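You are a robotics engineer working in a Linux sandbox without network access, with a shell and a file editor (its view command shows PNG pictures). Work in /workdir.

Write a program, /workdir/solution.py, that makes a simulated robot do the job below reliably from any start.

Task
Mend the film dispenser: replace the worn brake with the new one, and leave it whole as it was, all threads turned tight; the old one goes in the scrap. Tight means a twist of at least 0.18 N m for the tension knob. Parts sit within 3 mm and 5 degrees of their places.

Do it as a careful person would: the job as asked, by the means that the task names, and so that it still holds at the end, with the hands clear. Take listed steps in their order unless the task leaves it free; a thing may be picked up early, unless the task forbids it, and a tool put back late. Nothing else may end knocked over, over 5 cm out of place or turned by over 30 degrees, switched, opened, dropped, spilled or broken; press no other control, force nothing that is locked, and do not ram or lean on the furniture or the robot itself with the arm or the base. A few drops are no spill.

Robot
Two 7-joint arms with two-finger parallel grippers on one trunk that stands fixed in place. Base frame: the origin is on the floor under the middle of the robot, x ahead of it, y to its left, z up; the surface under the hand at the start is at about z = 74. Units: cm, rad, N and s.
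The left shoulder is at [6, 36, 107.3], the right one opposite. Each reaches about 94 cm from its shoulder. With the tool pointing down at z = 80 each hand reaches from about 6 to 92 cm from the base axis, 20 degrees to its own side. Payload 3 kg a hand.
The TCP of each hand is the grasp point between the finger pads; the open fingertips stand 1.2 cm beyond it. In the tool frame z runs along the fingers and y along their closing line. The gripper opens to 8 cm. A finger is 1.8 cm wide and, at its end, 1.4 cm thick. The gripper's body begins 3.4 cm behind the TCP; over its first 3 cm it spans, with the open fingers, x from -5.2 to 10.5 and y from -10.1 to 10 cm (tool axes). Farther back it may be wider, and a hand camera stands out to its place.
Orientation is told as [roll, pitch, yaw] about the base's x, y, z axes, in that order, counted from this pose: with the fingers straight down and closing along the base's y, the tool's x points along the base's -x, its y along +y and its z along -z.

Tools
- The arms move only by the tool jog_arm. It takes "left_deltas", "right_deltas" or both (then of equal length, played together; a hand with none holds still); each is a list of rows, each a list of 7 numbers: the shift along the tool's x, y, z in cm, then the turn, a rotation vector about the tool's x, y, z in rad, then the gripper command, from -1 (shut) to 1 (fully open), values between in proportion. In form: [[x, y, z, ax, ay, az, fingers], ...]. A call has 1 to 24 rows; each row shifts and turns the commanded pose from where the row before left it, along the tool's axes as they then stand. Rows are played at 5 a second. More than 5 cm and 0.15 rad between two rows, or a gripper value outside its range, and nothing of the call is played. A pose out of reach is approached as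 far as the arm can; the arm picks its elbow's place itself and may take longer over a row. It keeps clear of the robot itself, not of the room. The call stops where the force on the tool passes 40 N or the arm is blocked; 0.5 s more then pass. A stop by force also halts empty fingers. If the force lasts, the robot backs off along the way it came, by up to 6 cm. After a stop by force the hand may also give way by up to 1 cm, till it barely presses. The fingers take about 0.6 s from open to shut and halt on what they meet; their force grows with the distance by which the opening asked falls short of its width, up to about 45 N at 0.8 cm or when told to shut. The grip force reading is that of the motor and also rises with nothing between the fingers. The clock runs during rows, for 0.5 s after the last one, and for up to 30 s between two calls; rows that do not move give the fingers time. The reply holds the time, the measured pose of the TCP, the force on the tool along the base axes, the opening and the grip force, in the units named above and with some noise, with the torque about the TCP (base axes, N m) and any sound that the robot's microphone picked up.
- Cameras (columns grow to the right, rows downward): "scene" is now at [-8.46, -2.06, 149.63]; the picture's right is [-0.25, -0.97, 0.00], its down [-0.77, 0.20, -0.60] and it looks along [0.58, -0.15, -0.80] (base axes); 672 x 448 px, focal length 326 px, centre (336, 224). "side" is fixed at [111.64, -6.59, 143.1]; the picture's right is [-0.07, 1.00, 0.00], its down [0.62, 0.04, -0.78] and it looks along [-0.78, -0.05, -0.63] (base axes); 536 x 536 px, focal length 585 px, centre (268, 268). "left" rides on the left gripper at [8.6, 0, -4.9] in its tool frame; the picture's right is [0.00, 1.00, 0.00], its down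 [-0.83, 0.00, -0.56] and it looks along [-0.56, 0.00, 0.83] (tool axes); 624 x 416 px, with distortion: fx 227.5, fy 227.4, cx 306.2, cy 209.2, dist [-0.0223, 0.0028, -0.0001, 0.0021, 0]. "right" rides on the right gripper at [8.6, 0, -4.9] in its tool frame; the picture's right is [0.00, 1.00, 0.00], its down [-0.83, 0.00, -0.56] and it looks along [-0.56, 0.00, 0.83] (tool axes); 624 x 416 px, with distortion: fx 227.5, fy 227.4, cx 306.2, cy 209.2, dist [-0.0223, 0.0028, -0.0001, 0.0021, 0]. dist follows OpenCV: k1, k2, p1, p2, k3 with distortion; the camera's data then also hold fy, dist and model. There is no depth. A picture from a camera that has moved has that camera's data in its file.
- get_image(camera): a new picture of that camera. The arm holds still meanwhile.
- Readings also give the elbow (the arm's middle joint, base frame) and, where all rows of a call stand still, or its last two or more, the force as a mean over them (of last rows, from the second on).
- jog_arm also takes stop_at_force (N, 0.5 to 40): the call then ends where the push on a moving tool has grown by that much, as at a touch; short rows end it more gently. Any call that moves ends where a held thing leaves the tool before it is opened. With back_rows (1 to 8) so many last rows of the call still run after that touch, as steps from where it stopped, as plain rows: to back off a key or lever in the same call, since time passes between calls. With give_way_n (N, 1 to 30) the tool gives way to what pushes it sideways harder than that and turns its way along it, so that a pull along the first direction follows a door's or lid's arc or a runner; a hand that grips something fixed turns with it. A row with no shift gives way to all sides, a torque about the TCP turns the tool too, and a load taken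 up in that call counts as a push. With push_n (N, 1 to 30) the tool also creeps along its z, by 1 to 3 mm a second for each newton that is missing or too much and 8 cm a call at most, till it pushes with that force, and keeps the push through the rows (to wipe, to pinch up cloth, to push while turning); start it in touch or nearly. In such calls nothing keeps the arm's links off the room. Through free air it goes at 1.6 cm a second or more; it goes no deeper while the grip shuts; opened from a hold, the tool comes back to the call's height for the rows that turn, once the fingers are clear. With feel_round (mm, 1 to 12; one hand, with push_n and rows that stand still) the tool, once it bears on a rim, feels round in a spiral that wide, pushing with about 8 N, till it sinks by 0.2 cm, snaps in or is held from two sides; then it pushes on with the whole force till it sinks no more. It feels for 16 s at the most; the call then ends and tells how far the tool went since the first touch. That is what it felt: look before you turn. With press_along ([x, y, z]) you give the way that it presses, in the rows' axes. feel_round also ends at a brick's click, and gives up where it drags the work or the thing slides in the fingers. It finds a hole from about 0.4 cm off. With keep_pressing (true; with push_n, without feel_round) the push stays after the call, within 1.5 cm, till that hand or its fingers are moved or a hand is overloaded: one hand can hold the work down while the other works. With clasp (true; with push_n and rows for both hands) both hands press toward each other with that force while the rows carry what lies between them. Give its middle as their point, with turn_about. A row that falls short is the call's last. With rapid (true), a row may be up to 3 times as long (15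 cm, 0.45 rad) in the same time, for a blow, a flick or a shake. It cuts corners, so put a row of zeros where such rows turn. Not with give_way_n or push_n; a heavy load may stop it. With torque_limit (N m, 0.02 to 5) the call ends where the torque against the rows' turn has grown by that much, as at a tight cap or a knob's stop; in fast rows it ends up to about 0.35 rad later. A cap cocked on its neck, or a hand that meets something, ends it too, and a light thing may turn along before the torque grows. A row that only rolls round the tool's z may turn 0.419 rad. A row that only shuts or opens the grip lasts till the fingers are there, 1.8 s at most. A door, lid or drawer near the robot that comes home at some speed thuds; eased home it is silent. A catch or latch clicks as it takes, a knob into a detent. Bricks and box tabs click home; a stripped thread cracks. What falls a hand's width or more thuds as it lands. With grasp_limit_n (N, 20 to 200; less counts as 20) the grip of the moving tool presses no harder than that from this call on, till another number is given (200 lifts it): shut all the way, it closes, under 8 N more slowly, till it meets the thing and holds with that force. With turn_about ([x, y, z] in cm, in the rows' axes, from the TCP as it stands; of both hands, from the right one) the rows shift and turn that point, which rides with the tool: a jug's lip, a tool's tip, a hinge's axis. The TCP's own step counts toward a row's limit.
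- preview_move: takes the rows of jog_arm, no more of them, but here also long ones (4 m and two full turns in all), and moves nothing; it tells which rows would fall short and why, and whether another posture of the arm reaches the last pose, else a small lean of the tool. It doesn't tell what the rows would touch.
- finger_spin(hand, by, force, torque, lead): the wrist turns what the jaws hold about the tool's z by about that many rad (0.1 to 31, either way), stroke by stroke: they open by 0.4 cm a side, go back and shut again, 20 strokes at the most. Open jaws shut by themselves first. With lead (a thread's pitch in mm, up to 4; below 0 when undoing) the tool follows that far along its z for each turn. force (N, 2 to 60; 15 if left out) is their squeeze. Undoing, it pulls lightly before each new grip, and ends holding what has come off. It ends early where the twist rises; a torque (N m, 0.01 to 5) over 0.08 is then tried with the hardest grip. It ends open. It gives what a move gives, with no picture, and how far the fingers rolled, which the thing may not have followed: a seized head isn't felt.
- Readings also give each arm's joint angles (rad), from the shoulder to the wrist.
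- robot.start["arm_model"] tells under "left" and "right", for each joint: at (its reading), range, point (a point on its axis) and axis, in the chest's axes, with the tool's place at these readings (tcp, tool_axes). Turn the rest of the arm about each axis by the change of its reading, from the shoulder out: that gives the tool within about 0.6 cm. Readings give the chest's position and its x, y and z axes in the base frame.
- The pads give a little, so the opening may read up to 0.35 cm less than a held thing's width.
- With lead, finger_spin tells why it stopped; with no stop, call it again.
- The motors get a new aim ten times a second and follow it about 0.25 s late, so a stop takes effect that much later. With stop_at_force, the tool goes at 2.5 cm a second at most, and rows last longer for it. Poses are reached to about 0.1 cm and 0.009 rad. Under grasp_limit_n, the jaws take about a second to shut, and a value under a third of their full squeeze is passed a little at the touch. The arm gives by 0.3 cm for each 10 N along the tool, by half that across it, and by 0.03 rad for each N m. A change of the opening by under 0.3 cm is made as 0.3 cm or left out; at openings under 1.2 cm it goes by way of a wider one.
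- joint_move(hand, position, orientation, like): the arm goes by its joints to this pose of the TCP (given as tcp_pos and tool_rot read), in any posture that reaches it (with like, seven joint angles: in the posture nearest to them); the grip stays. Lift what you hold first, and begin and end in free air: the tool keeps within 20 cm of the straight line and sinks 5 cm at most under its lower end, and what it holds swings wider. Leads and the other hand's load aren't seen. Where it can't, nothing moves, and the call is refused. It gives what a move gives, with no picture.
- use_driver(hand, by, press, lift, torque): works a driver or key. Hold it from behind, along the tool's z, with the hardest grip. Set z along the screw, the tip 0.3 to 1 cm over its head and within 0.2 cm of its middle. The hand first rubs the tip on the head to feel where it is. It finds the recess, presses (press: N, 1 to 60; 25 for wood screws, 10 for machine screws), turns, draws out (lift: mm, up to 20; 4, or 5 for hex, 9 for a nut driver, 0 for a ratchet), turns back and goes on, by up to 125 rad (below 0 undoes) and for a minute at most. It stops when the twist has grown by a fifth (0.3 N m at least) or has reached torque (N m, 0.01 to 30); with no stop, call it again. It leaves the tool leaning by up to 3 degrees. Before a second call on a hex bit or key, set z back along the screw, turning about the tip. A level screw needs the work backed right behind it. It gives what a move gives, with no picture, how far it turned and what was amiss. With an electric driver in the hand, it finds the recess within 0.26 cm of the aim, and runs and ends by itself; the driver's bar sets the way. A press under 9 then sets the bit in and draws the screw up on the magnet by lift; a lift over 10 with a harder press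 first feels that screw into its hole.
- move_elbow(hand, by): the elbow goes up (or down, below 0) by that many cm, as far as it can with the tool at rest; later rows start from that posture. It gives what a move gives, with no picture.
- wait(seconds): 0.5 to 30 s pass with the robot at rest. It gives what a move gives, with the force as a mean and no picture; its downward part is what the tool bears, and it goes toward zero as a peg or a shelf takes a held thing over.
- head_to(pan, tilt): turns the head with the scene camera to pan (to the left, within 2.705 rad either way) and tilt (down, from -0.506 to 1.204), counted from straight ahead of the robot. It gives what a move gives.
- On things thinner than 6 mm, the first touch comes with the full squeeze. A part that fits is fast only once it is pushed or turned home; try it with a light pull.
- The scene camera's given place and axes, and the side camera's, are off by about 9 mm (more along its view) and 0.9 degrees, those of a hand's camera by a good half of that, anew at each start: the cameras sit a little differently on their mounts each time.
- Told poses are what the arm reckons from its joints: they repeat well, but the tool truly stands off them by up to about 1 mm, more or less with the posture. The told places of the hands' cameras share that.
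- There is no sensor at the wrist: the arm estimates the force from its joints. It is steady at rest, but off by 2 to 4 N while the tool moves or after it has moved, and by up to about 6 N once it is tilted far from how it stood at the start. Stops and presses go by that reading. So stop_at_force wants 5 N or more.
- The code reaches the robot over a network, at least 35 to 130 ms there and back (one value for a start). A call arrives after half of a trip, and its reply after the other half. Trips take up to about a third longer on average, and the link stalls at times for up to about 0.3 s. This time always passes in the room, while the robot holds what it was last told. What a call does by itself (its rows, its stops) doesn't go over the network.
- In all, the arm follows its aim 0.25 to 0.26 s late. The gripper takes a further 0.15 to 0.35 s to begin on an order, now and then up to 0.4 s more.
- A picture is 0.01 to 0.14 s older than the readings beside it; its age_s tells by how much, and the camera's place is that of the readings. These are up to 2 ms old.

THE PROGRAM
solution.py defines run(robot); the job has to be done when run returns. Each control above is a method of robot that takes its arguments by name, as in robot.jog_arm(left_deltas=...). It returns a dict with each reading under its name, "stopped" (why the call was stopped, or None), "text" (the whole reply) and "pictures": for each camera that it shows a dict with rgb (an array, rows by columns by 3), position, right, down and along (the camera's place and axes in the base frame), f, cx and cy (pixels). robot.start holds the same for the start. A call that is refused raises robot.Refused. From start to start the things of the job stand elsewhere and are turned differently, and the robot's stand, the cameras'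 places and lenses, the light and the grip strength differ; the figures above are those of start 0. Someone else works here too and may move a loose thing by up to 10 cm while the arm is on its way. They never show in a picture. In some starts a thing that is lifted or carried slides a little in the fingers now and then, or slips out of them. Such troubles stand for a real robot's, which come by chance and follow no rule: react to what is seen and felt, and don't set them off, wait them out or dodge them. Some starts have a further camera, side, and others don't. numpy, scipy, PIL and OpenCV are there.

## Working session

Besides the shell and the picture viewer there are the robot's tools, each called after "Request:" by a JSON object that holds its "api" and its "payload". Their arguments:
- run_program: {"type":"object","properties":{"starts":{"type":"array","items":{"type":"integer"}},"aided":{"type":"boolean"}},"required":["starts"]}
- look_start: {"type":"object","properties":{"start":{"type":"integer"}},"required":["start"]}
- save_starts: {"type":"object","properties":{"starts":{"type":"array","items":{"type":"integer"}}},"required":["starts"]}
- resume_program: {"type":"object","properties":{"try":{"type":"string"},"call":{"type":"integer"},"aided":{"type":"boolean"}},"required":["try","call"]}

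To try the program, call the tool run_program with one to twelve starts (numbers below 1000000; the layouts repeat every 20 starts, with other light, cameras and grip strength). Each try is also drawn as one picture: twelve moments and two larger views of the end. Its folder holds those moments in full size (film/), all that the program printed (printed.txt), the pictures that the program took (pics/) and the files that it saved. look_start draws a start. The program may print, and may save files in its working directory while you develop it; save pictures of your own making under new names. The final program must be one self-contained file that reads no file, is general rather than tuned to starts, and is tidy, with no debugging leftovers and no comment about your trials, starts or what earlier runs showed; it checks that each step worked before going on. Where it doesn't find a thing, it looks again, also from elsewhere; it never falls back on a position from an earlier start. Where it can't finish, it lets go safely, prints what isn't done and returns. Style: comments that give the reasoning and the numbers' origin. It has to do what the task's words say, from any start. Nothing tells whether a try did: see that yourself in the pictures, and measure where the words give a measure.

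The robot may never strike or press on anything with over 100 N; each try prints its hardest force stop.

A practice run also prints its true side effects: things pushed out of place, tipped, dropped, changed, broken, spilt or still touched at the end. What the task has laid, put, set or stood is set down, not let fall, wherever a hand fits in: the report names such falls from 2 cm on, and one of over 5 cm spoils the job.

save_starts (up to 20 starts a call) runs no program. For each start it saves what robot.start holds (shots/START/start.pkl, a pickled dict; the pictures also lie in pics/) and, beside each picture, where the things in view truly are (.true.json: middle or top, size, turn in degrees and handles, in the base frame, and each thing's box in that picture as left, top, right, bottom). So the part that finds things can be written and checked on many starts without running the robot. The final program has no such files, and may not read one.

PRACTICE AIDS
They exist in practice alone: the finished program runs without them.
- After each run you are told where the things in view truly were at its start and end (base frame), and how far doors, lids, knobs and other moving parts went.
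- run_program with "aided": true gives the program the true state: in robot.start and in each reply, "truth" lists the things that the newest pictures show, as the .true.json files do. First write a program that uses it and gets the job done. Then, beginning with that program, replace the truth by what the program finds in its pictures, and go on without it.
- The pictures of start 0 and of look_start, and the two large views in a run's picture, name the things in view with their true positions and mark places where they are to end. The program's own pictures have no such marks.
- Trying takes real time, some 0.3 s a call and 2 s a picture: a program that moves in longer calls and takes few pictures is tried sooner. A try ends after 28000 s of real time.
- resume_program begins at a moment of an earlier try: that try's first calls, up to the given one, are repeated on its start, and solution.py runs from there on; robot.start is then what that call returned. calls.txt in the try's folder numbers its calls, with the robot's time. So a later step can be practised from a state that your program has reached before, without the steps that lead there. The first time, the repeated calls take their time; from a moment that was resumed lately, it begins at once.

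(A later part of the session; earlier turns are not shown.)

Request:
{"api": "resume_program", "payload": {"try": "031_start1025", "call": 225, "aided": true}}

```text
start 1025: the program ran to its end; ended at 444 s after 62 calls; force stops 0; side effects: none; picture: runs/035_start1025/film.png
truly, at the start (base frame, cm): film dispenser stand middle [34.9, 0.5, 81.7], turned -90.0 degrees; new brake middle [47.7, -12.8, 75.6], turned -134.0 degrees; narrow film roll middle [34.9, 0.5, 81.8], turned -90.0 degrees; top hub middle [34.9, 0.5, 86.4], turned -90.0 degrees; tension knob middle [34.9, 0.5, 89.2], turned -90.0 degrees; worn brake middle [34.9, 0.5, 77.2], turned -90.0 degrees; scrap top [52.0, 9.3, 74.4], turned -22.0 degrees; hook pack middle [54.5, -21.5, 75.0], turned -92.0 degrees; screw tin middle [44.5, -21.5, 75.0], turned -100.0 degrees; pin pack middle [51.5, -29.2, 75.0], turned -84.0 degrees; caster wheel middle [53.4, 37.5, 81.7], turned to 0.0 degrees (shut 0.0, open 360.0); caster wheel middle [45.4, 37.5, 81.7], turned to -0.0 degrees (shut 0.0, open 360.0); dispenser leaflet middle [75.4, 6.5, 87.3], turned -78.0 degrees; scrap tray middle [52.0, 9.3, 75.4], turned 158.0 degrees; remote middle [36.5, -29.2, 74.9], turned -87.0 degrees; doorstop middle [34.0, -21.5, 75.1], turned 175.0 degrees
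truly, at the end (base frame, cm): film dispenser stand middle [34.8, 1.3, 81.7], turned -117.0 degrees; new brake middle [34.8, 1.3, 77.2], turned -159.0 degrees; narrow film roll middle [34.8, 1.3, 81.8], turned -139.0 degrees; top hub middle [34.9, 1.3, 86.4], turned -139.0 degrees; tension knob middle [34.8, 1.3, 89.2], turned 44.0 degrees; worn brake middle [51.9, 9.5, 76.0], turned -33.0 degrees; scrap top [52.0, 9.3, 74.4], turned -22.0 degrees; scrap tray middle [52.0, 9.3, 75.4], turned 158.0 degrees; doorstop middle [34.0, -21.5, 75.1], turned 175.0 degrees; screw tin middle [44.5, -21.5, 75.0], turned -100.0 degrees; hook pack middle [54.5, -21.5, 75.0], turned -92.0 degrees; remote middle [36.5, -29.2, 74.9], turned -87.0 degrees; caster wheel middle [45.4, 44.5, 81.7], turned to -0.0 degrees (shut 0.0, open 360.0); pin pack middle [51.5, -29.2, 75.0], turned -84.0 degrees; dolly frame middle [46.0, 67.5, 76.0], turned -90.0 degrees; caster wheel middle [45.4, 37.5, 81.7], turned to -0.0 degrees (shut 0.0, open 360.0)
truly, parts that move: caster wheel turns from 0 (shut) to 360 (open) degrees: 0 at the start, 0 to 0 on the way, 0 at the end; caster wheel turns from 0 (shut) to 360 (open) degrees: -0 at the start, -0 to -0 on the way, -0 at the end; red parts box inner wall turns from 90 (shut) to 0 (open) degrees: -0 at the start, -0 to -0 on the way, -0 at the end; caster wheel turns from 0 (shut) to 360 (open) degrees: -0 at the start, -0 to -0 on the way, -0 at the end; red parts box wall top turns from 90 (shut) to 0 (open) degrees: -0 at the start, -0 to -0 on the way, -0 at the end; caster wheel turns from 0 (shut) to 360 (open) degrees: -0 at the start, -0 to -0 on the way, -0 at the end; red parts box right front ear turns from 90 (shut) to 0 (open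) degrees: -0 at the start, -0 to -0 on the way, -0 at the end; caster wheel turns from 0 (shut) to 360 (open) degrees: 0 at the start, 0 to 0 on the way, 0 at the end
as left      hand 133.9 knob   56 stand -108 rel 164  Tz  0.00 Fz  -1.1 w 6.95
idle         hand 129.5 knob   56 stand -108 rel 164  Tz  0.14 Fz  -0.5 w 6.95
idle         hand 124.6 knob   56 stand -108 rel 164  Tz  0.08 Fz  -0.8 w 6.95
idle         hand 120.2 knob   56 stand -108 rel 164  Tz  0.13 Fz   0.9 w 6.95
idle         hand 115.7 knob   56 stand -108 rel 164  Tz  0.21 Fz  -1.4 w 6.95
shut         hand 115.7 knob   57 stand -108 rel 165  Tz  0.22 Fz  -1.5 w 4.36
pressed      hand 115.7 knob   57 stand -108 rel 165  Tz  0.12 Fz  20.5 w 4.36
on           hand 113.9 knob   56 stand -108 rel 164  Tz  0.81 Fz  21.1 w 4.36
on           hand 110.7 knob   56 stand -108 rel 164  Tz  0.68 Fz  22.6 w 4.35
on           hand 107.8 knob   56 stand -109 rel 165  Tz  0.63 Fz  21.2 w 4.31
on           hand 104.8 knob   56 stand -109 rel 165  Tz  0.41 Fz  20.5 w 4.27
on           hand 101.9 knob   55 stand -109 rel 164  Tz  0.60 Fz  21.1 w 4.24
on           hand 99.7 knob   54 stand -110 rel 164  Tz  0.52 Fz  16.7 w 4.22
on           hand 96.8 knob   52 stand -112 rel 164  Tz  0.71 Fz  21.0 w 4.22
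on           hand 94.1 knob   50 stand -113 rel 163  Tz  0.55 Fz  20.0 w 4.22
on           hand 91.2 knob   49 stand -113 rel 162  Tz  0.91 Fz  21.5 w 4.24
on           hand 88.6 knob   47 stand -114 rel 161  Tz  0.92 Fz  20.6 w 4.24
on           hand 85.4 knob   46 stand -115 rel 161  Tz  0.78 Fz  18.7 w 4.26
on           hand 82.6 knob   45 stand -116 rel 161  Tz  0.78 Fz  21.7 w 4.27
open         hand 81.6 knob   44 stand -117 rel 161  Tz  0.05 Fz  -1.5 w 7.97
```

Request:
{"api": "resume_program", "payload": {"try": "031_start1028", "call": 248, "aided": true}}

```text
start 1028: the program ran to its end; ended at 470 s after 62 calls; force stops 0; side effects: none; picture: runs/036_start1028/film.png
truly, at the start (base frame, cm): film dispenser stand middle [70.5, -1.4, 81.7], turned -91.0 degrees; new brake middle [76.3, -14.2, 75.6], turned 179.0 degrees; narrow film roll middle [70.5, -1.4, 81.8], turned -91.0 degrees; top hub middle [70.5, -1.4, 86.4], turned -91.0 degrees; tension knob middle [70.5, -1.4, 89.2], turned -91.0 degrees; worn brake middle [70.5, -1.4, 77.2], turned -91.0 degrees; scrap top [73.0, 17.8, 74.4], turned 90.0 degrees; caster wheel middle [70.4, 32.5, 81.7], turned to -0.0 degrees (shut 0.0, open 360.0); plain caster middle [69.2, 32.5, 78.4], turned 0.0 degrees; end bumper middle [58.5, 36.5, 75.3], turned -90.0 degrees; caster wheel middle [70.4, 39.5, 81.7], turned to -0.0 degrees (shut 0.0, open 360.0); caster wheel middle [78.4, 32.5, 81.7], turned to 0.0 degrees (shut 0.0, open 360.0); plain caster middle [69.2, 39.5, 78.4], turned 0.0 degrees; scrap tray middle [73.0, 17.8, 75.4], turned -90.0 degrees; brake caster middle [78.2, 32.5, 78.4], turned 0.0 degrees; doorstop middle [59.0, -26.5, 75.1], turned 175.0 degrees
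truly, at the end (base frame, cm): film dispenser stand middle [70.6, -1.2, 81.7], turned -101.0 degrees; new brake middle [70.6, -1.2, 77.2], turned 164.0 degrees; narrow film roll middle [70.7, -1.3, 81.8], turned -106.0 degrees; top hub middle [70.6, -1.2, 86.4], turned -106.0 degrees; tension knob middle [70.6, -1.2, 89.2], turned -97.0 degrees; worn brake middle [73.2, 18.2, 76.0], turned -9.0 degrees; scrap top [73.0, 17.8, 74.4], turned 90.0 degrees; scrap tray middle [73.0, 17.8, 75.4], turned -90.0 degrees; screw tin middle [69.5, -26.5, 75.0], turned -100.0 degrees; dispenser leaflet middle [98.7, 14.3, 87.3], turned -73.0 degrees; hook pack middle [79.5, -26.5, 75.0], turned -92.0 degrees; doorstop middle [59.0, -26.5, 75.1], turned 175.0 degrees; caster wheel middle [70.4, 32.5, 81.7], turned to -0.0 degrees (shut 0.0, open 360.0); caster wheel middle [78.4, 32.5, 81.7], turned to 0.0 degrees (shut 0.0, open 360.0); plain caster middle [69.2, 32.5, 78.4], turned 0.0 degrees; brake caster middle [78.2, 32.5, 78.4], turned 0.0 degrees
truly, parts that move: caster wheel turns from 0 (shut) to 360 (open) degrees: -0 at the start, -0 to -0 on the way, -0 at the end; caster wheel turns from 0 (shut) to 360 (open) degrees: -0 at the start, -0 to -0 on the way, -0 at the end; caster wheel turns from 0 (shut) to 360 (open) degrees: 0 at the start, 0 to 0 on the way, 0 at the end; caster wheel turns from 0 (shut) to 360 (open) degrees: -0 at the start, -0 to -0 on the way, -0 at the end; caster wheel turns from 0 (shut) to 360 (open) degrees: 0 at the start, 0 to 0 on the way, 0 at the end; red parts box inner wall turns from 90 (shut) to 0 (open) degrees: -0 at the start, -0 to -0 on the way, -0 at the end; red parts box wall top turns from 90 (shut) to 0 (open) degrees: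 -0 at the start, -0 to -0 on the way, -0 at the end; red parts box left front ear turns from 90 (shut) to 0 (open) degrees: -0 at the start, -0 to -0 on the way, -0 at the end
as left      hand 108.9 knob  -89 stand  -96 rel   7  Tz  0.19 Fz   1.0 w 7.00
idle         hand 104.4 knob  -89 stand  -96 rel   7  Tz  0.22 Fz  -0.2 w 7.00
idle         hand 99.6 knob  -89 stand  -96 rel   7  Tz  0.14 Fz  -0.5 w 7.00
idle         hand 95.4 knob  -89 stand  -96 rel   7  Tz  0.12 Fz  -1.1 w 7.00
idle         hand 90.8 knob  -89 stand  -96 rel   7  Tz  0.10 Fz  -0.1 w 7.00
shut         hand 90.5 knob  -89 stand  -96 rel   7  Tz  0.06 Fz   0.1 w 4.33
pressed      hand 90.5 knob  -89 stand  -96 rel   7  Tz  0.11 Fz  15.3 w 4.33
on           hand 88.6 knob  -89 stand  -96 rel   7  Tz  0.45 Fz  16.0 w 4.33
on           hand 85.6 knob  -89 stand  -97 rel   8  Tz  0.62 Fz  13.6 w 4.32
on           hand 82.7 knob  -89 stand  -97 rel   8  Tz  0.55 Fz  13.0 w 4.30
on           hand 79.6 knob  -89 stand  -97 rel   8  Tz  0.47 Fz  13.5 w 4.26
on           hand 76.9 knob  -89 stand  -97 rel   8  Tz  0.51 Fz  13.5 w 4.22
on           hand 74.5 knob  -90 stand  -97 rel   7  Tz  0.92 Fz  14.2 w 4.22
on           hand 72.2 knob  -92 stand  -98 rel   6  Tz  0.70 Fz  12.9 w 4.22
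on           hand 69.1 knob  -93 stand  -98 rel   5  Tz  0.84 Fz  13.5 w 4.25
on           hand 66.0 knob  -94 stand  -99 rel   5  Tz  0.65 Fz  12.5 w 4.28
on           hand 62.5 knob  -95 stand -101 rel   6  Tz  0.53 Fz  11.6 w 4.30
on           hand 60.4 knob  -96 stand -101 rel   5  Tz  0.61 Fz  11.6 w 4.31
on           hand 57.5 knob  -96 stand -101 rel   5  Tz  0.72 Fz  12.3 w 4.33
open         hand 56.2 knob  -97 stand -101 rel   4  Tz  0.08 Fz  -1.8 w 8.00
```

```bash
cd /workdir; cp final_030.txt solution.py; cmp solution.py runs/031_start1029/solution.py && echo "identical to the tried version"; python3 -m py_compile solution.py && wc -l solution.py; grep -nE "truth|open\(|pickle|probe" solution.py
```

```text
identical to the tried version
1595 solution.py
```

Request:
{"api": "run_program", "payload": {"starts": [1030,1033,1036,1044,1048]}}

```text
start 1030: the program ran to its end; ended at 395 s after 226 calls; force stops 0; side effects: none; picture: runs/037_start1030/film.png
truly, at the start (base frame, cm): film dispenser stand middle [53.2, -15.0, 81.7], turned -125.0 degrees; new brake middle [51.4, -30.1, 75.6], turned -149.0 degrees; narrow film roll middle [53.2, -15.0, 81.8], turned -125.0 degrees; top hub middle [53.2, -15.0, 86.4], turned -125.0 degrees; tension knob middle [53.2, -15.0, 89.2], turned -125.0 degrees; worn brake middle [53.2, -15.0, 77.2], turned -125.0 degrees; scrap top [53.0, 2.8, 74.4], turned 90.0 degrees; caster wheel middle [50.4, 17.5, 81.7], turned to -0.0 degrees (shut 0.0, open 360.0); caster wheel middle [58.4, 17.5, 81.7], turned to 0.0 degrees (shut 0.0, open 360.0); caster wheel middle [50.4, 24.5, 81.7], turned to -0.0 degrees (shut 0.0, open 360.0); caster wheel middle [58.4, 24.5, 81.7], turned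 to 0.0 degrees (shut 0.0, open 360.0); brake caster middle [58.2, 17.5, 78.4], turned 0.0 degrees; plain caster middle [49.3, 17.5, 78.4], turned 0.0 degrees; brake caster middle [58.2, 24.5, 78.4], turned 0.0 degrees; plain caster middle [49.3, 24.5, 78.4], turned 0.0 degrees; caster block middle [53.0, 21.0, 75.7], turned -90.0 degrees
truly, at the end (base frame, cm): film dispenser stand middle [53.3, -15.1, 81.7], turned -125.0 degrees; new brake middle [53.3, -15.1, 77.2], turned 167.0 degrees; narrow film roll middle [53.4, -15.2, 81.8], turned -126.0 degrees; top hub middle [53.4, -15.1, 86.4], turned -126.0 degrees; tension knob middle [53.3, -15.1, 89.2], turned -81.0 degrees; worn brake middle [53.1, 2.8, 76.0], turned 18.0 degrees; scrap top [53.0, 2.8, 74.4], turned 90.0 degrees; scrap tray middle [53.0, 2.8, 75.4], turned -90.0 degrees; caster wheel middle [50.4, 17.5, 81.7], turned to -0.0 degrees (shut 0.0, open 360.0); caster wheel middle [58.4, 17.5, 81.7], turned to 0.0 degrees (shut 0.0, open 360.0); plain caster middle [49.3, 17.5, 78.4], turned 0.0 degrees; brake caster middle [58.2, 17.5, 78.4], turned 0.0 degrees; caster wheel middle [50.4, 24.5, 81.7], turned to -0.0 degrees (shut 0.0, open 360.0); caster wheel middle [58.4, 24.5, 81.7], turned to 0.0 degrees (shut 0.0, open 360.0); caster block middle [53.0, 21.0, 75.7], turned -90.0 degrees; plain caster middle [49.3, 24.5, 78.4], turned 0.0 degrees
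truly, parts that move: caster wheel turns from 0 (shut) to 360 (open) degrees: -0 at the start, -0 to -0 on the way, -0 at the end; caster wheel turns from 0 (shut) to 360 (open) degrees: 0 at the start, 0 to 0 on the way, 0 at the end; caster wheel turns from 0 (shut) to 360 (open) degrees: -0 at the start, -0 to -0 on the way, -0 at the end; caster wheel turns from 0 (shut) to 360 (open) degrees: 0 at the start, 0 to 0 on the way, 0 at the end; caster wheel turns from 0 (shut) to 360 (open) degrees: -0 at the start, -0 to -0 on the way, -0 at the end; red parts box inner wall turns from 90 (shut) to 0 (open) degrees: -0 at the start, -0 to -0 on the way, -0 at the end; red parts box wall top turns from 90 (shut) to 0 (open) degrees: -0 at the start, -0 to -0 on the way, -0 at the end
The dispenser is mended.

start 1033: the program ran to its end; ended at 393 s after 229 calls; force stops 0; side effects: none; picture: runs/037_start1033/film.png
truly, at the start (base frame, cm): film dispenser stand middle [40.3, -0.5, 81.7], turned -77.0 degrees; new brake middle [38.4, -17.1, 75.6], turned 18.0 degrees; narrow film roll middle [40.3, -0.5, 81.8], turned -77.0 degrees; top hub middle [40.3, -0.5, 86.4], turned -77.0 degrees; tension knob middle [40.3, -0.5, 89.2], turned -77.0 degrees; worn brake middle [40.3, -0.5, 77.2], turned -77.0 degrees; scrap top [48.0, 17.8, 74.4], turned 90.0 degrees; caster wheel middle [53.4, 32.5, 81.7], turned to 0.0 degrees (shut 0.0, open 360.0); caster wheel middle [53.4, 39.5, 81.7], turned to 0.0 degrees (shut 0.0, open 360.0); brake caster middle [53.2, 32.5, 78.4], turned 0.0 degrees; caster wheel middle [45.4, 32.5, 81.7], turned to -0.0 degrees (shut 0.0, open 360.0); brake caster middle [53.2, 39.5, 78.4], turned 0.0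 degrees; hook pack middle [54.5, -26.5, 75.0], turned -92.0 degrees; caster wheel middle [45.4, 39.5, 81.7], turned to -0.0 degrees (shut 0.0, open 360.0); dispenser leaflet middle [74.3, 4.0, 87.3], turned -93.0 degrees; screw tin middle [44.5, -26.5, 75.0], turned -100.0 degrees
truly, at the end (base frame, cm): film dispenser stand middle [39.9, -0.5, 81.7], turned -81.0 degrees; new brake middle [39.9, -0.5, 77.2], turned 10.0 degrees; narrow film roll middle [40.0, -0.5, 81.8], turned -85.0 degrees; top hub middle [39.8, -0.4, 86.4], turned -85.0 degrees; tension knob middle [39.9, -0.5, 89.2], turned -95.0 degrees; worn brake middle [47.9, 18.5, 76.0], turned 34.0 degrees; scrap top [48.0, 17.8, 74.4], turned 90.0 degrees; scrap tray middle [48.0, 17.8, 75.4], turned -90.0 degrees; caster wheel middle [45.4, 32.5, 81.7], turned to -0.0 degrees (shut 0.0, open 360.0); caster wheel middle [53.4, 32.5, 81.7], turned to 0.0 degrees (shut 0.0, open 360.0); plain caster middle [44.2, 32.5, 78.4], turned 0.0 degrees; brake caster middle [53.2, 32.5, 78.4], turned 0.0 degrees; caster wheel middle [45.4, 39.5, 81.7], turned to -0.0 degrees (shut 0.0, open 360.0); caster wheel middle [53.4, 39.5, 81.7], turned to 0.0 degrees (shut 0.0, open 360.0); caster block middle [48.0, 36.0, 75.7], turned -90.0 degrees; dispenser leaflet middle [74.3, 4.0, 87.3], turned -93.0 degrees
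truly, parts that move: caster wheel turns from 0 (shut) to 360 (open) degrees: 0 at the start, 0 to 0 on the way, 0 at the end; caster wheel turns from 0 (shut) to 360 (open) degrees: 0 at the start, 0 to 0 on the way, 0 at the end; caster wheel turns from 0 (shut) to 360 (open) degrees: -0 at the start, -0 to -0 on the way, -0 at the end; caster wheel turns from 0 (shut) to 360 (open) degrees: -0 at the start, -0 to -0 on the way, -0 at the end; red parts box inner wall turns from 90 (shut) to 0 (open) degrees: -0 at the start, -0 to -0 on the way, -0 at the end; caster wheel turns from 0 (shut) to 360 (open) degrees: -0 at the start, -0 to -0 on the way, -0 at the end; red parts box wall top turns from 90 (shut) to 0 (open) degrees: -0 at the start, -0 to -0 on the way, -0 at the end; red parts box front wall turns from 90 (shut) to 0 (open) degrees: -0 at the start, -0 to -0 on the way, -0 at the end
The dispenser is mended.

start 1036: the program ran to its end; ended at 622 s after 381 calls; force stops 0; side effects: none; picture: runs/037_start1036/film.png
truly, at the start (base frame, cm): film dispenser stand middle [36.1, -6.9, 81.7], turned -77.0 degrees; new brake middle [52.5, -23.5, 75.6], turned -11.0 degrees; narrow film roll middle [36.1, -6.9, 81.8], turned -77.0 degrees; top hub middle [36.1, -6.9, 86.4], turned -77.0 degrees; tension knob middle [36.1, -6.9, 89.2], turned -77.0 degrees; worn brake middle [36.1, -6.9, 77.2], turned -77.0 degrees; scrap top [52.8, 0.6, 74.4], turned -92.0 degrees; dispenser leaflet middle [72.2, -8.6, 87.3], turned -93.0 degrees; caster wheel middle [53.4, 27.5, 81.7], turned to 0.0 degrees (shut 0.0, open 360.0); pin pack middle [51.5, -39.2, 75.0], turned -84.0 degrees; hook pack middle [54.5, -31.5, 75.0],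 turned -92.0 degrees; brake caster middle [53.2, 27.5, 78.4], turned 0.0 degrees; caster wheel middle [53.4, 34.5, 81.7], turned to 0.0 degrees (shut 0.0, open 360.0); screw tin middle [44.5, -31.5, 75.0], turned -100.0 degrees; caster wheel middle [45.4, 27.5, 81.7], turned to -0.0 degrees (shut 0.0, open 360.0); scrap tray middle [52.8, 0.6, 75.4], turned 88.0 degrees
truly, at the end (base frame, cm): film dispenser stand middle [36.0, -7.0, 81.7], turned -81.0 degrees; new brake middle [36.0, -7.0, 77.2], turned -14.0 degrees; narrow film roll middle [35.9, -7.0, 81.8], turned -81.0 degrees; top hub middle [35.9, -7.0, 86.4], turned -81.0 degrees; tension knob middle [36.0, -7.0, 89.2], turned -171.0 degrees; worn brake middle [52.9, 0.6, 76.0], turned -100.0 degrees; scrap top [52.8, 0.6, 74.4], turned -92.0 degrees; scrap tray middle [52.8, 0.6, 75.4], turned 88.0 degrees; dispenser leaflet middle [72.2, -8.6, 87.3], turned -93.0 degrees; screw tin middle [44.5, -31.5, 75.0], turned -100.0 degrees; caster wheel middle [45.4, 27.5, 81.7], turned to -0.0 degrees (shut 0.0, open 360.0); hook pack middle [54.5, -31.5, 75.0], turned -92.0 degrees; caster wheel middle [53.4, 27.5, 81.7], turned to 0.0 degrees (shut 0.0, open 360.0); plain caster middle [44.2, 27.5, 78.4], turned 0.0 degrees; doorstop middle [34.0, -31.5, 75.1], turned 175.0 degrees; brake caster middle [53.2, 27.5, 78.4], turned 0.0 degrees
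truly, parts that move: caster wheel turns from 0 (shut) to 360 (open) degrees: 0 at the start, 0 to 0 on the way, 0 at the end; caster wheel turns from 0 (shut) to 360 (open) degrees: 0 at the start, 0 to 0 on the way, 0 at the end; caster wheel turns from 0 (shut) to 360 (open) degrees: -0 at the start, -0 to -0 on the way, -0 at the end; red parts box left front ear turns from 90 (shut) to 0 (open) degrees: -0 at the start, -0 to -0 on the way, -0 at the end; red parts box inner wall turns from 90 (shut) to 0 (open) degrees: -0 at the start, -0 to -0 on the way, -0 at the end; red parts box wall top turns from 90 (shut) to 0 (open) degrees: -0 at the start, -0 to -0 on the way, -0 at the end; red parts box front wall turns from 90 (shut) to 0 (open) degrees: -0 at the start, -0 to -0 on the way, -0 at the end; caster wheel turns from 0 (shut) to 360 (open) degrees: -0 at the start, -0 to -0 on the way, -0 at the end
Setback: the part slipped out of the fingers
Setback: the part slipped out of the fingers
Setback: the part slipped out of the fingers
The dispenser is mended.

start 1044: the program ran to its end; ended at 387 s after 217 calls; force stops 0; side effects: none; picture: runs/037_start1044/film.png
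truly, at the start (base frame, cm): film dispenser stand middle [57.4, -6.8, 81.7], turned -100.0 degrees; new brake middle [56.7, -20.2, 75.6], turned 128.0 degrees; narrow film roll middle [57.4, -6.8, 81.8], turned -100.0 degrees; top hub middle [57.4, -6.8, 86.4], turned -100.0 degrees; tension knob middle [57.4, -6.8, 89.2], turned -100.0 degrees; worn brake middle [57.4, -6.8, 77.2], turned -100.0 degrees; scrap top [58.0, 7.8, 74.4], turned 90.0 degrees; caster wheel middle [55.4, 22.5, 81.7], turned to -0.0 degrees (shut 0.0, open 360.0); caster wheel middle [63.4, 22.5, 81.7], turned to 0.0 degrees (shut 0.0, open 360.0); caster wheel middle [55.4, 29.5, 81.7], turned to -0.0 degrees (shut 0.0, open 360.0); caster wheel middle [63.4, 29.5, 81.7], turned to 0.0 degrees (shut 0.0, open 360.0); plain caster middle [54.2, 22.5, 78.4], turned 0.0 degrees; brake caster middle [63.2, 22.5, 78.4], turned 0.0 degrees; plain caster middle [54.2, 29.5, 78.4], turned 0.0 degrees; brake caster middle [63.2, 29.5, 78.4], turned 0.0 degrees; caster block middle [58.0, 26.0, 75.7], turned -90.0 degrees
truly, at the end (base frame, cm): film dispenser stand middle [57.4, -6.8, 81.7], turned -101.0 degrees; new brake middle [57.4, -6.7, 77.2], turned 109.0 degrees; narrow film roll middle [57.3, -6.7, 81.8], turned -108.0 degrees; top hub middle [57.4, -6.8, 86.4], turned -108.0 degrees; tension knob middle [57.4, -6.8, 89.2], turned 107.0 degrees; worn brake middle [58.9, 7.9, 76.0], turned -75.0 degrees; scrap top [58.0, 7.8, 74.4], turned 90.0 degrees; caster wheel middle [55.4, 22.5, 81.7], turned to -0.0 degrees (shut 0.0, open 360.0); scrap tray middle [58.0, 7.8, 75.4], turned -90.0 degrees; caster wheel middle [63.4, 22.5, 81.7], turned to 0.0 degrees (shut 0.0, open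 360.0); plain caster middle [54.2, 22.5, 78.4], turned 0.0 degrees; brake caster middle [63.2, 22.5, 78.4], turned 0.0 degrees; caster wheel middle [55.4, 29.5, 81.7], turned to -0.0 degrees (shut 0.0, open 360.0); caster wheel middle [63.4, 29.5, 81.7], turned to 0.0 degrees (shut 0.0, open 360.0); caster block middle [58.0, 26.0, 75.7], turned -90.0 degrees; plain caster middle [54.2, 29.5, 78.4], turned 0.0 degrees
truly, parts that move: caster wheel turns from 0 (shut) to 360 (open) degrees: -0 at the start, -0 to -0 on the way, -0 at the end; caster wheel turns from 0 (shut) to 360 (open) degrees: 0 at the start, 0 to 0 on the way, 0 at the end; caster wheel turns from 0 (shut) to 360 (open) degrees: -0 at the start, -0 to -0 on the way, -0 at the end; caster wheel turns from 0 (shut) to 360 (open) degrees: 0 at the start, 0 to 0 on the way, 0 at the end; caster wheel turns from 0 (shut) to 360 (open) degrees: -0 at the start, -0 to -0 on the way, -0 at the end; red parts box inner wall turns from 90 (shut) to 0 (open) degrees: -0 at the start, -0 to -0 on the way, -0 at the end; red parts box wall top turns from 90 (shut) to 0 (open) degrees: -0 at the start, -0 to -0 on the way, -0 at the end; red parts box right front ear turns from 90 (shut) to 0 (open) degrees: -0 at the start, -0 to -0 on the way, -0 at the end
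The dispenser is mended.

start 1048: the program ran to its end; ended at 450 s after 273 calls; force stops 0; side effects: none; picture: runs/037_start1048/film.png
truly, at the start (base frame, cm): film dispenser stand middle [70.5, -1.4, 81.7], turned -91.0 degrees; new brake middle [76.3, -14.2, 75.6], turned 179.0 degrees; narrow film roll middle [70.5, -1.4, 81.8], turned -91.0 degrees; top hub middle [70.5, -1.4, 86.4], turned -91.0 degrees; tension knob middle [70.5, -1.4, 89.2], turned -91.0 degrees; worn brake middle [70.5, -1.4, 77.2], turned -91.0 degrees; scrap top [73.0, 17.8, 74.4], turned 90.0 degrees; caster wheel middle [70.4, 32.5, 81.7], turned to -0.0 degrees (shut 0.0, open 360.0); doorstop middle [59.0, -26.5, 75.1], turned 175.0 degrees; remote middle [61.5, -34.2, 74.9], turned -87.0 degrees; plain caster middle [69.2, 32.5, 78.4], turned 0.0 degrees; screw tin middle [69.5, -26.5, 75.0], turned -100.0 degrees; caster wheel middle [70.4, 39.5, 81.7], turned to -0.0 degrees (shut 0.0, open 360.0); caster wheel middle [78.4, 32.5, 81.7], turned to 0.0 degrees (shut 0.0, open 360.0); scrap tray middle [73.0, 17.8, 75.4], turned -90.0 degrees; end bumper middle [58.5, 36.5, 75.3], turned -90.0 degrees
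truly, at the end (base frame, cm): film dispenser stand middle [70.4, -1.4, 81.7], turned -97.0 degrees; new brake middle [70.4, -1.4, 77.2], turned 133.0 degrees; narrow film roll middle [70.5, -1.4, 81.8], turned -97.0 degrees; top hub middle [70.4, -1.4, 86.4], turned -97.0 degrees; tension knob middle [70.4, -1.4, 89.2], turned 158.0 degrees; worn brake middle [73.1, 18.0, 76.0], turned -51.0 degrees; scrap top [73.0, 17.8, 74.4], turned 90.0 degrees; scrap tray middle [73.0, 17.8, 75.4], turned -90.0 degrees; caster wheel middle [70.4, 32.5, 81.7], turned to -0.0 degrees (shut 0.0, open 360.0); plain caster middle [69.2, 32.5, 78.4], turned 0.0 degrees; caster wheel middle [78.4, 32.5, 81.7], turned to 0.0 degrees (shut 0.0, open 360.0); brake caster middle [78.2, 32.5, 78.4], turned 0.0 degrees; caster wheel middle [70.4, 39.5, 81.7], turned to -0.0 degrees (shut 0.0, open 360.0); end bumper middle [58.5, 36.5, 75.3], turned -90.0 degrees; plain caster middle [69.2, 39.5, 78.4], turned 0.0 degrees; caster block middle [73.0, 36.0, 75.7], turned -90.0 degrees
truly, parts that move: caster wheel turns from 0 (shut) to 360 (open) degrees: -0 at the start, -0 to -0 on the way, -0 at the end; caster wheel turns from 0 (shut) to 360 (open) degrees: -0 at the start, -0 to -0 on the way, -0 at the end; caster wheel turns from 0 (shut) to 360 (open) degrees: 0 at the start, 0 to 0 on the way, 0 at the end; red parts box inner wall turns from 90 (shut) to 0 (open) degrees: -0 at the start, -0 to -0 on the way, -0 at the end; red parts box right front ear turns from 90 (shut) to 0 (open) degrees: -0 at the start, -0 to -0 on the way, -0 at the end; red parts box wall top turns from 90 (shut) to 0 (open) degrees: -0 at the start, -0 to -0 on the way, -0 at the end; caster wheel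 turns from 0 (shut) to 360 (open) degrees: -0 at the start, -0 to -0 on the way, -0 at the end; caster wheel turns from 0 (shut) to 360 (open) degrees: 0 at the start, 0 to 0 on the way, 0 at the end
Setback: the part slipped out of the fingers
The dispenser is mended.
```

View /workdir/runs/037_start1036/film.png

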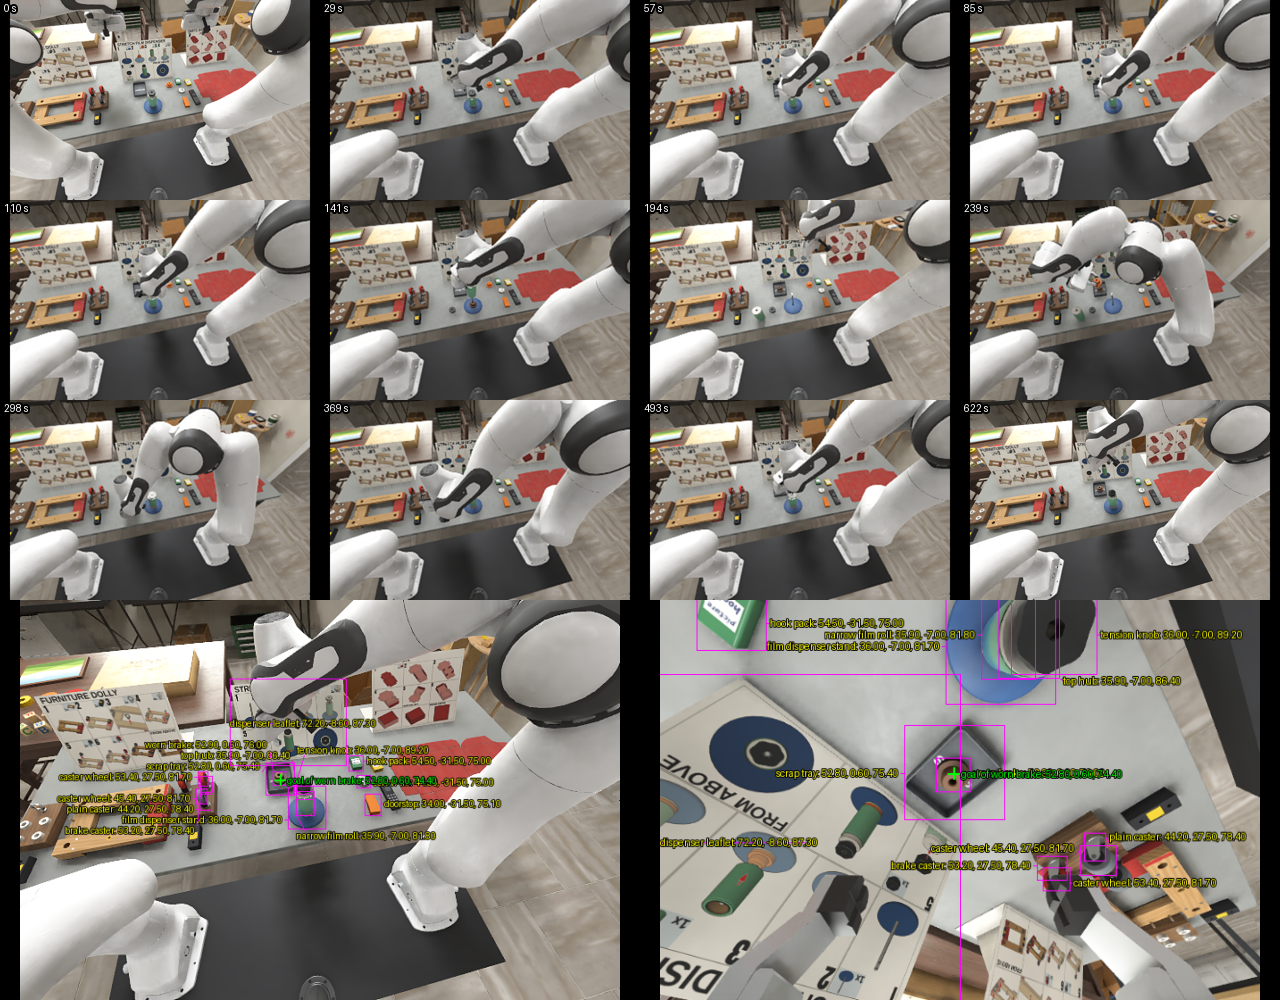

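View /workdir/runs/037_start1048/film.png

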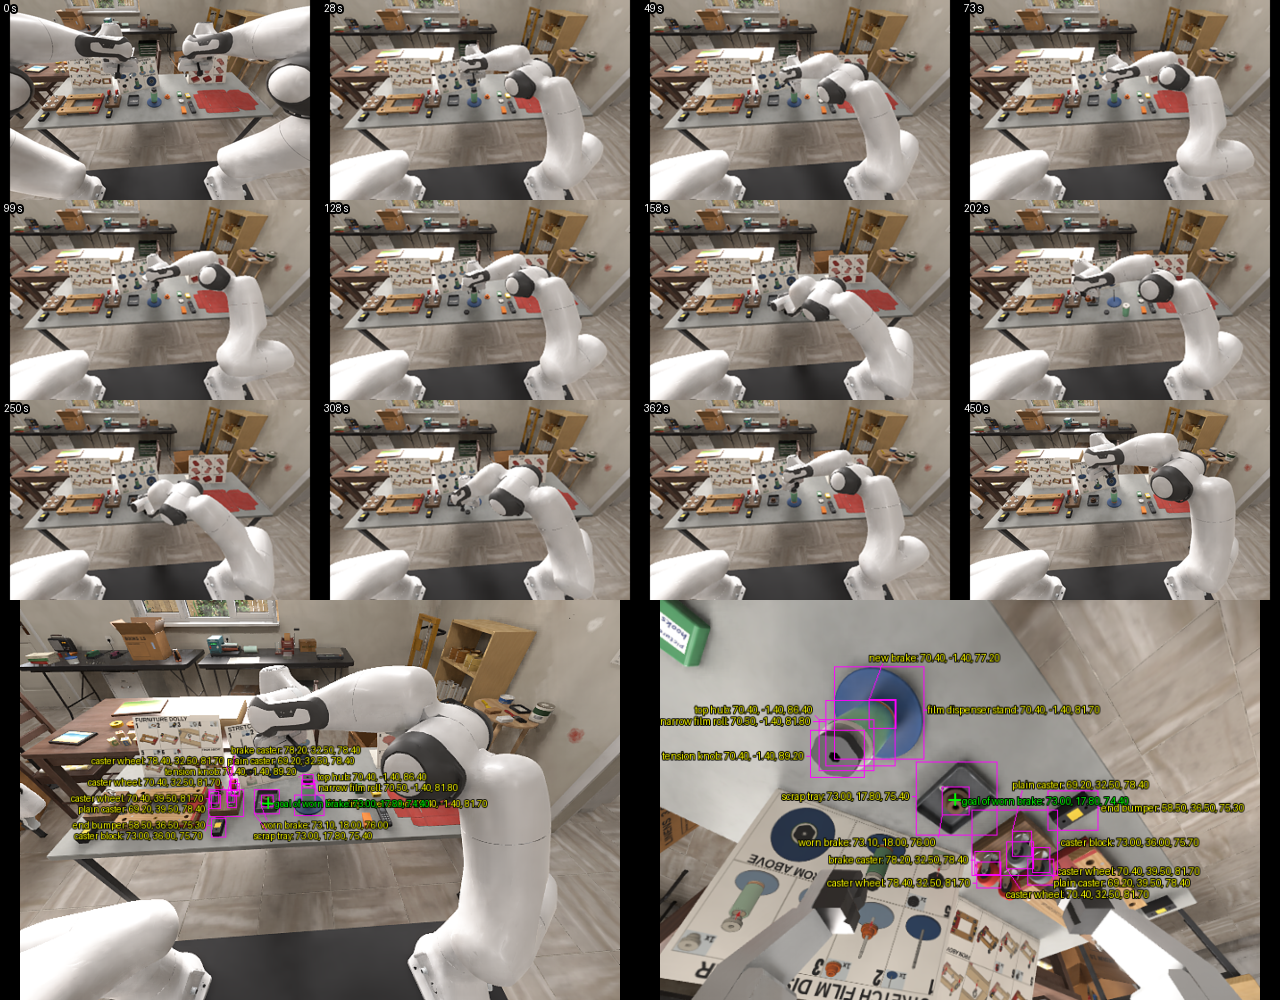

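```bash
cd /workdir; cmp solution.py final_030.txt && cmp solution.py runs/037_start1036/solution.py && echo "final program in place"
```

```text
final program in place
```

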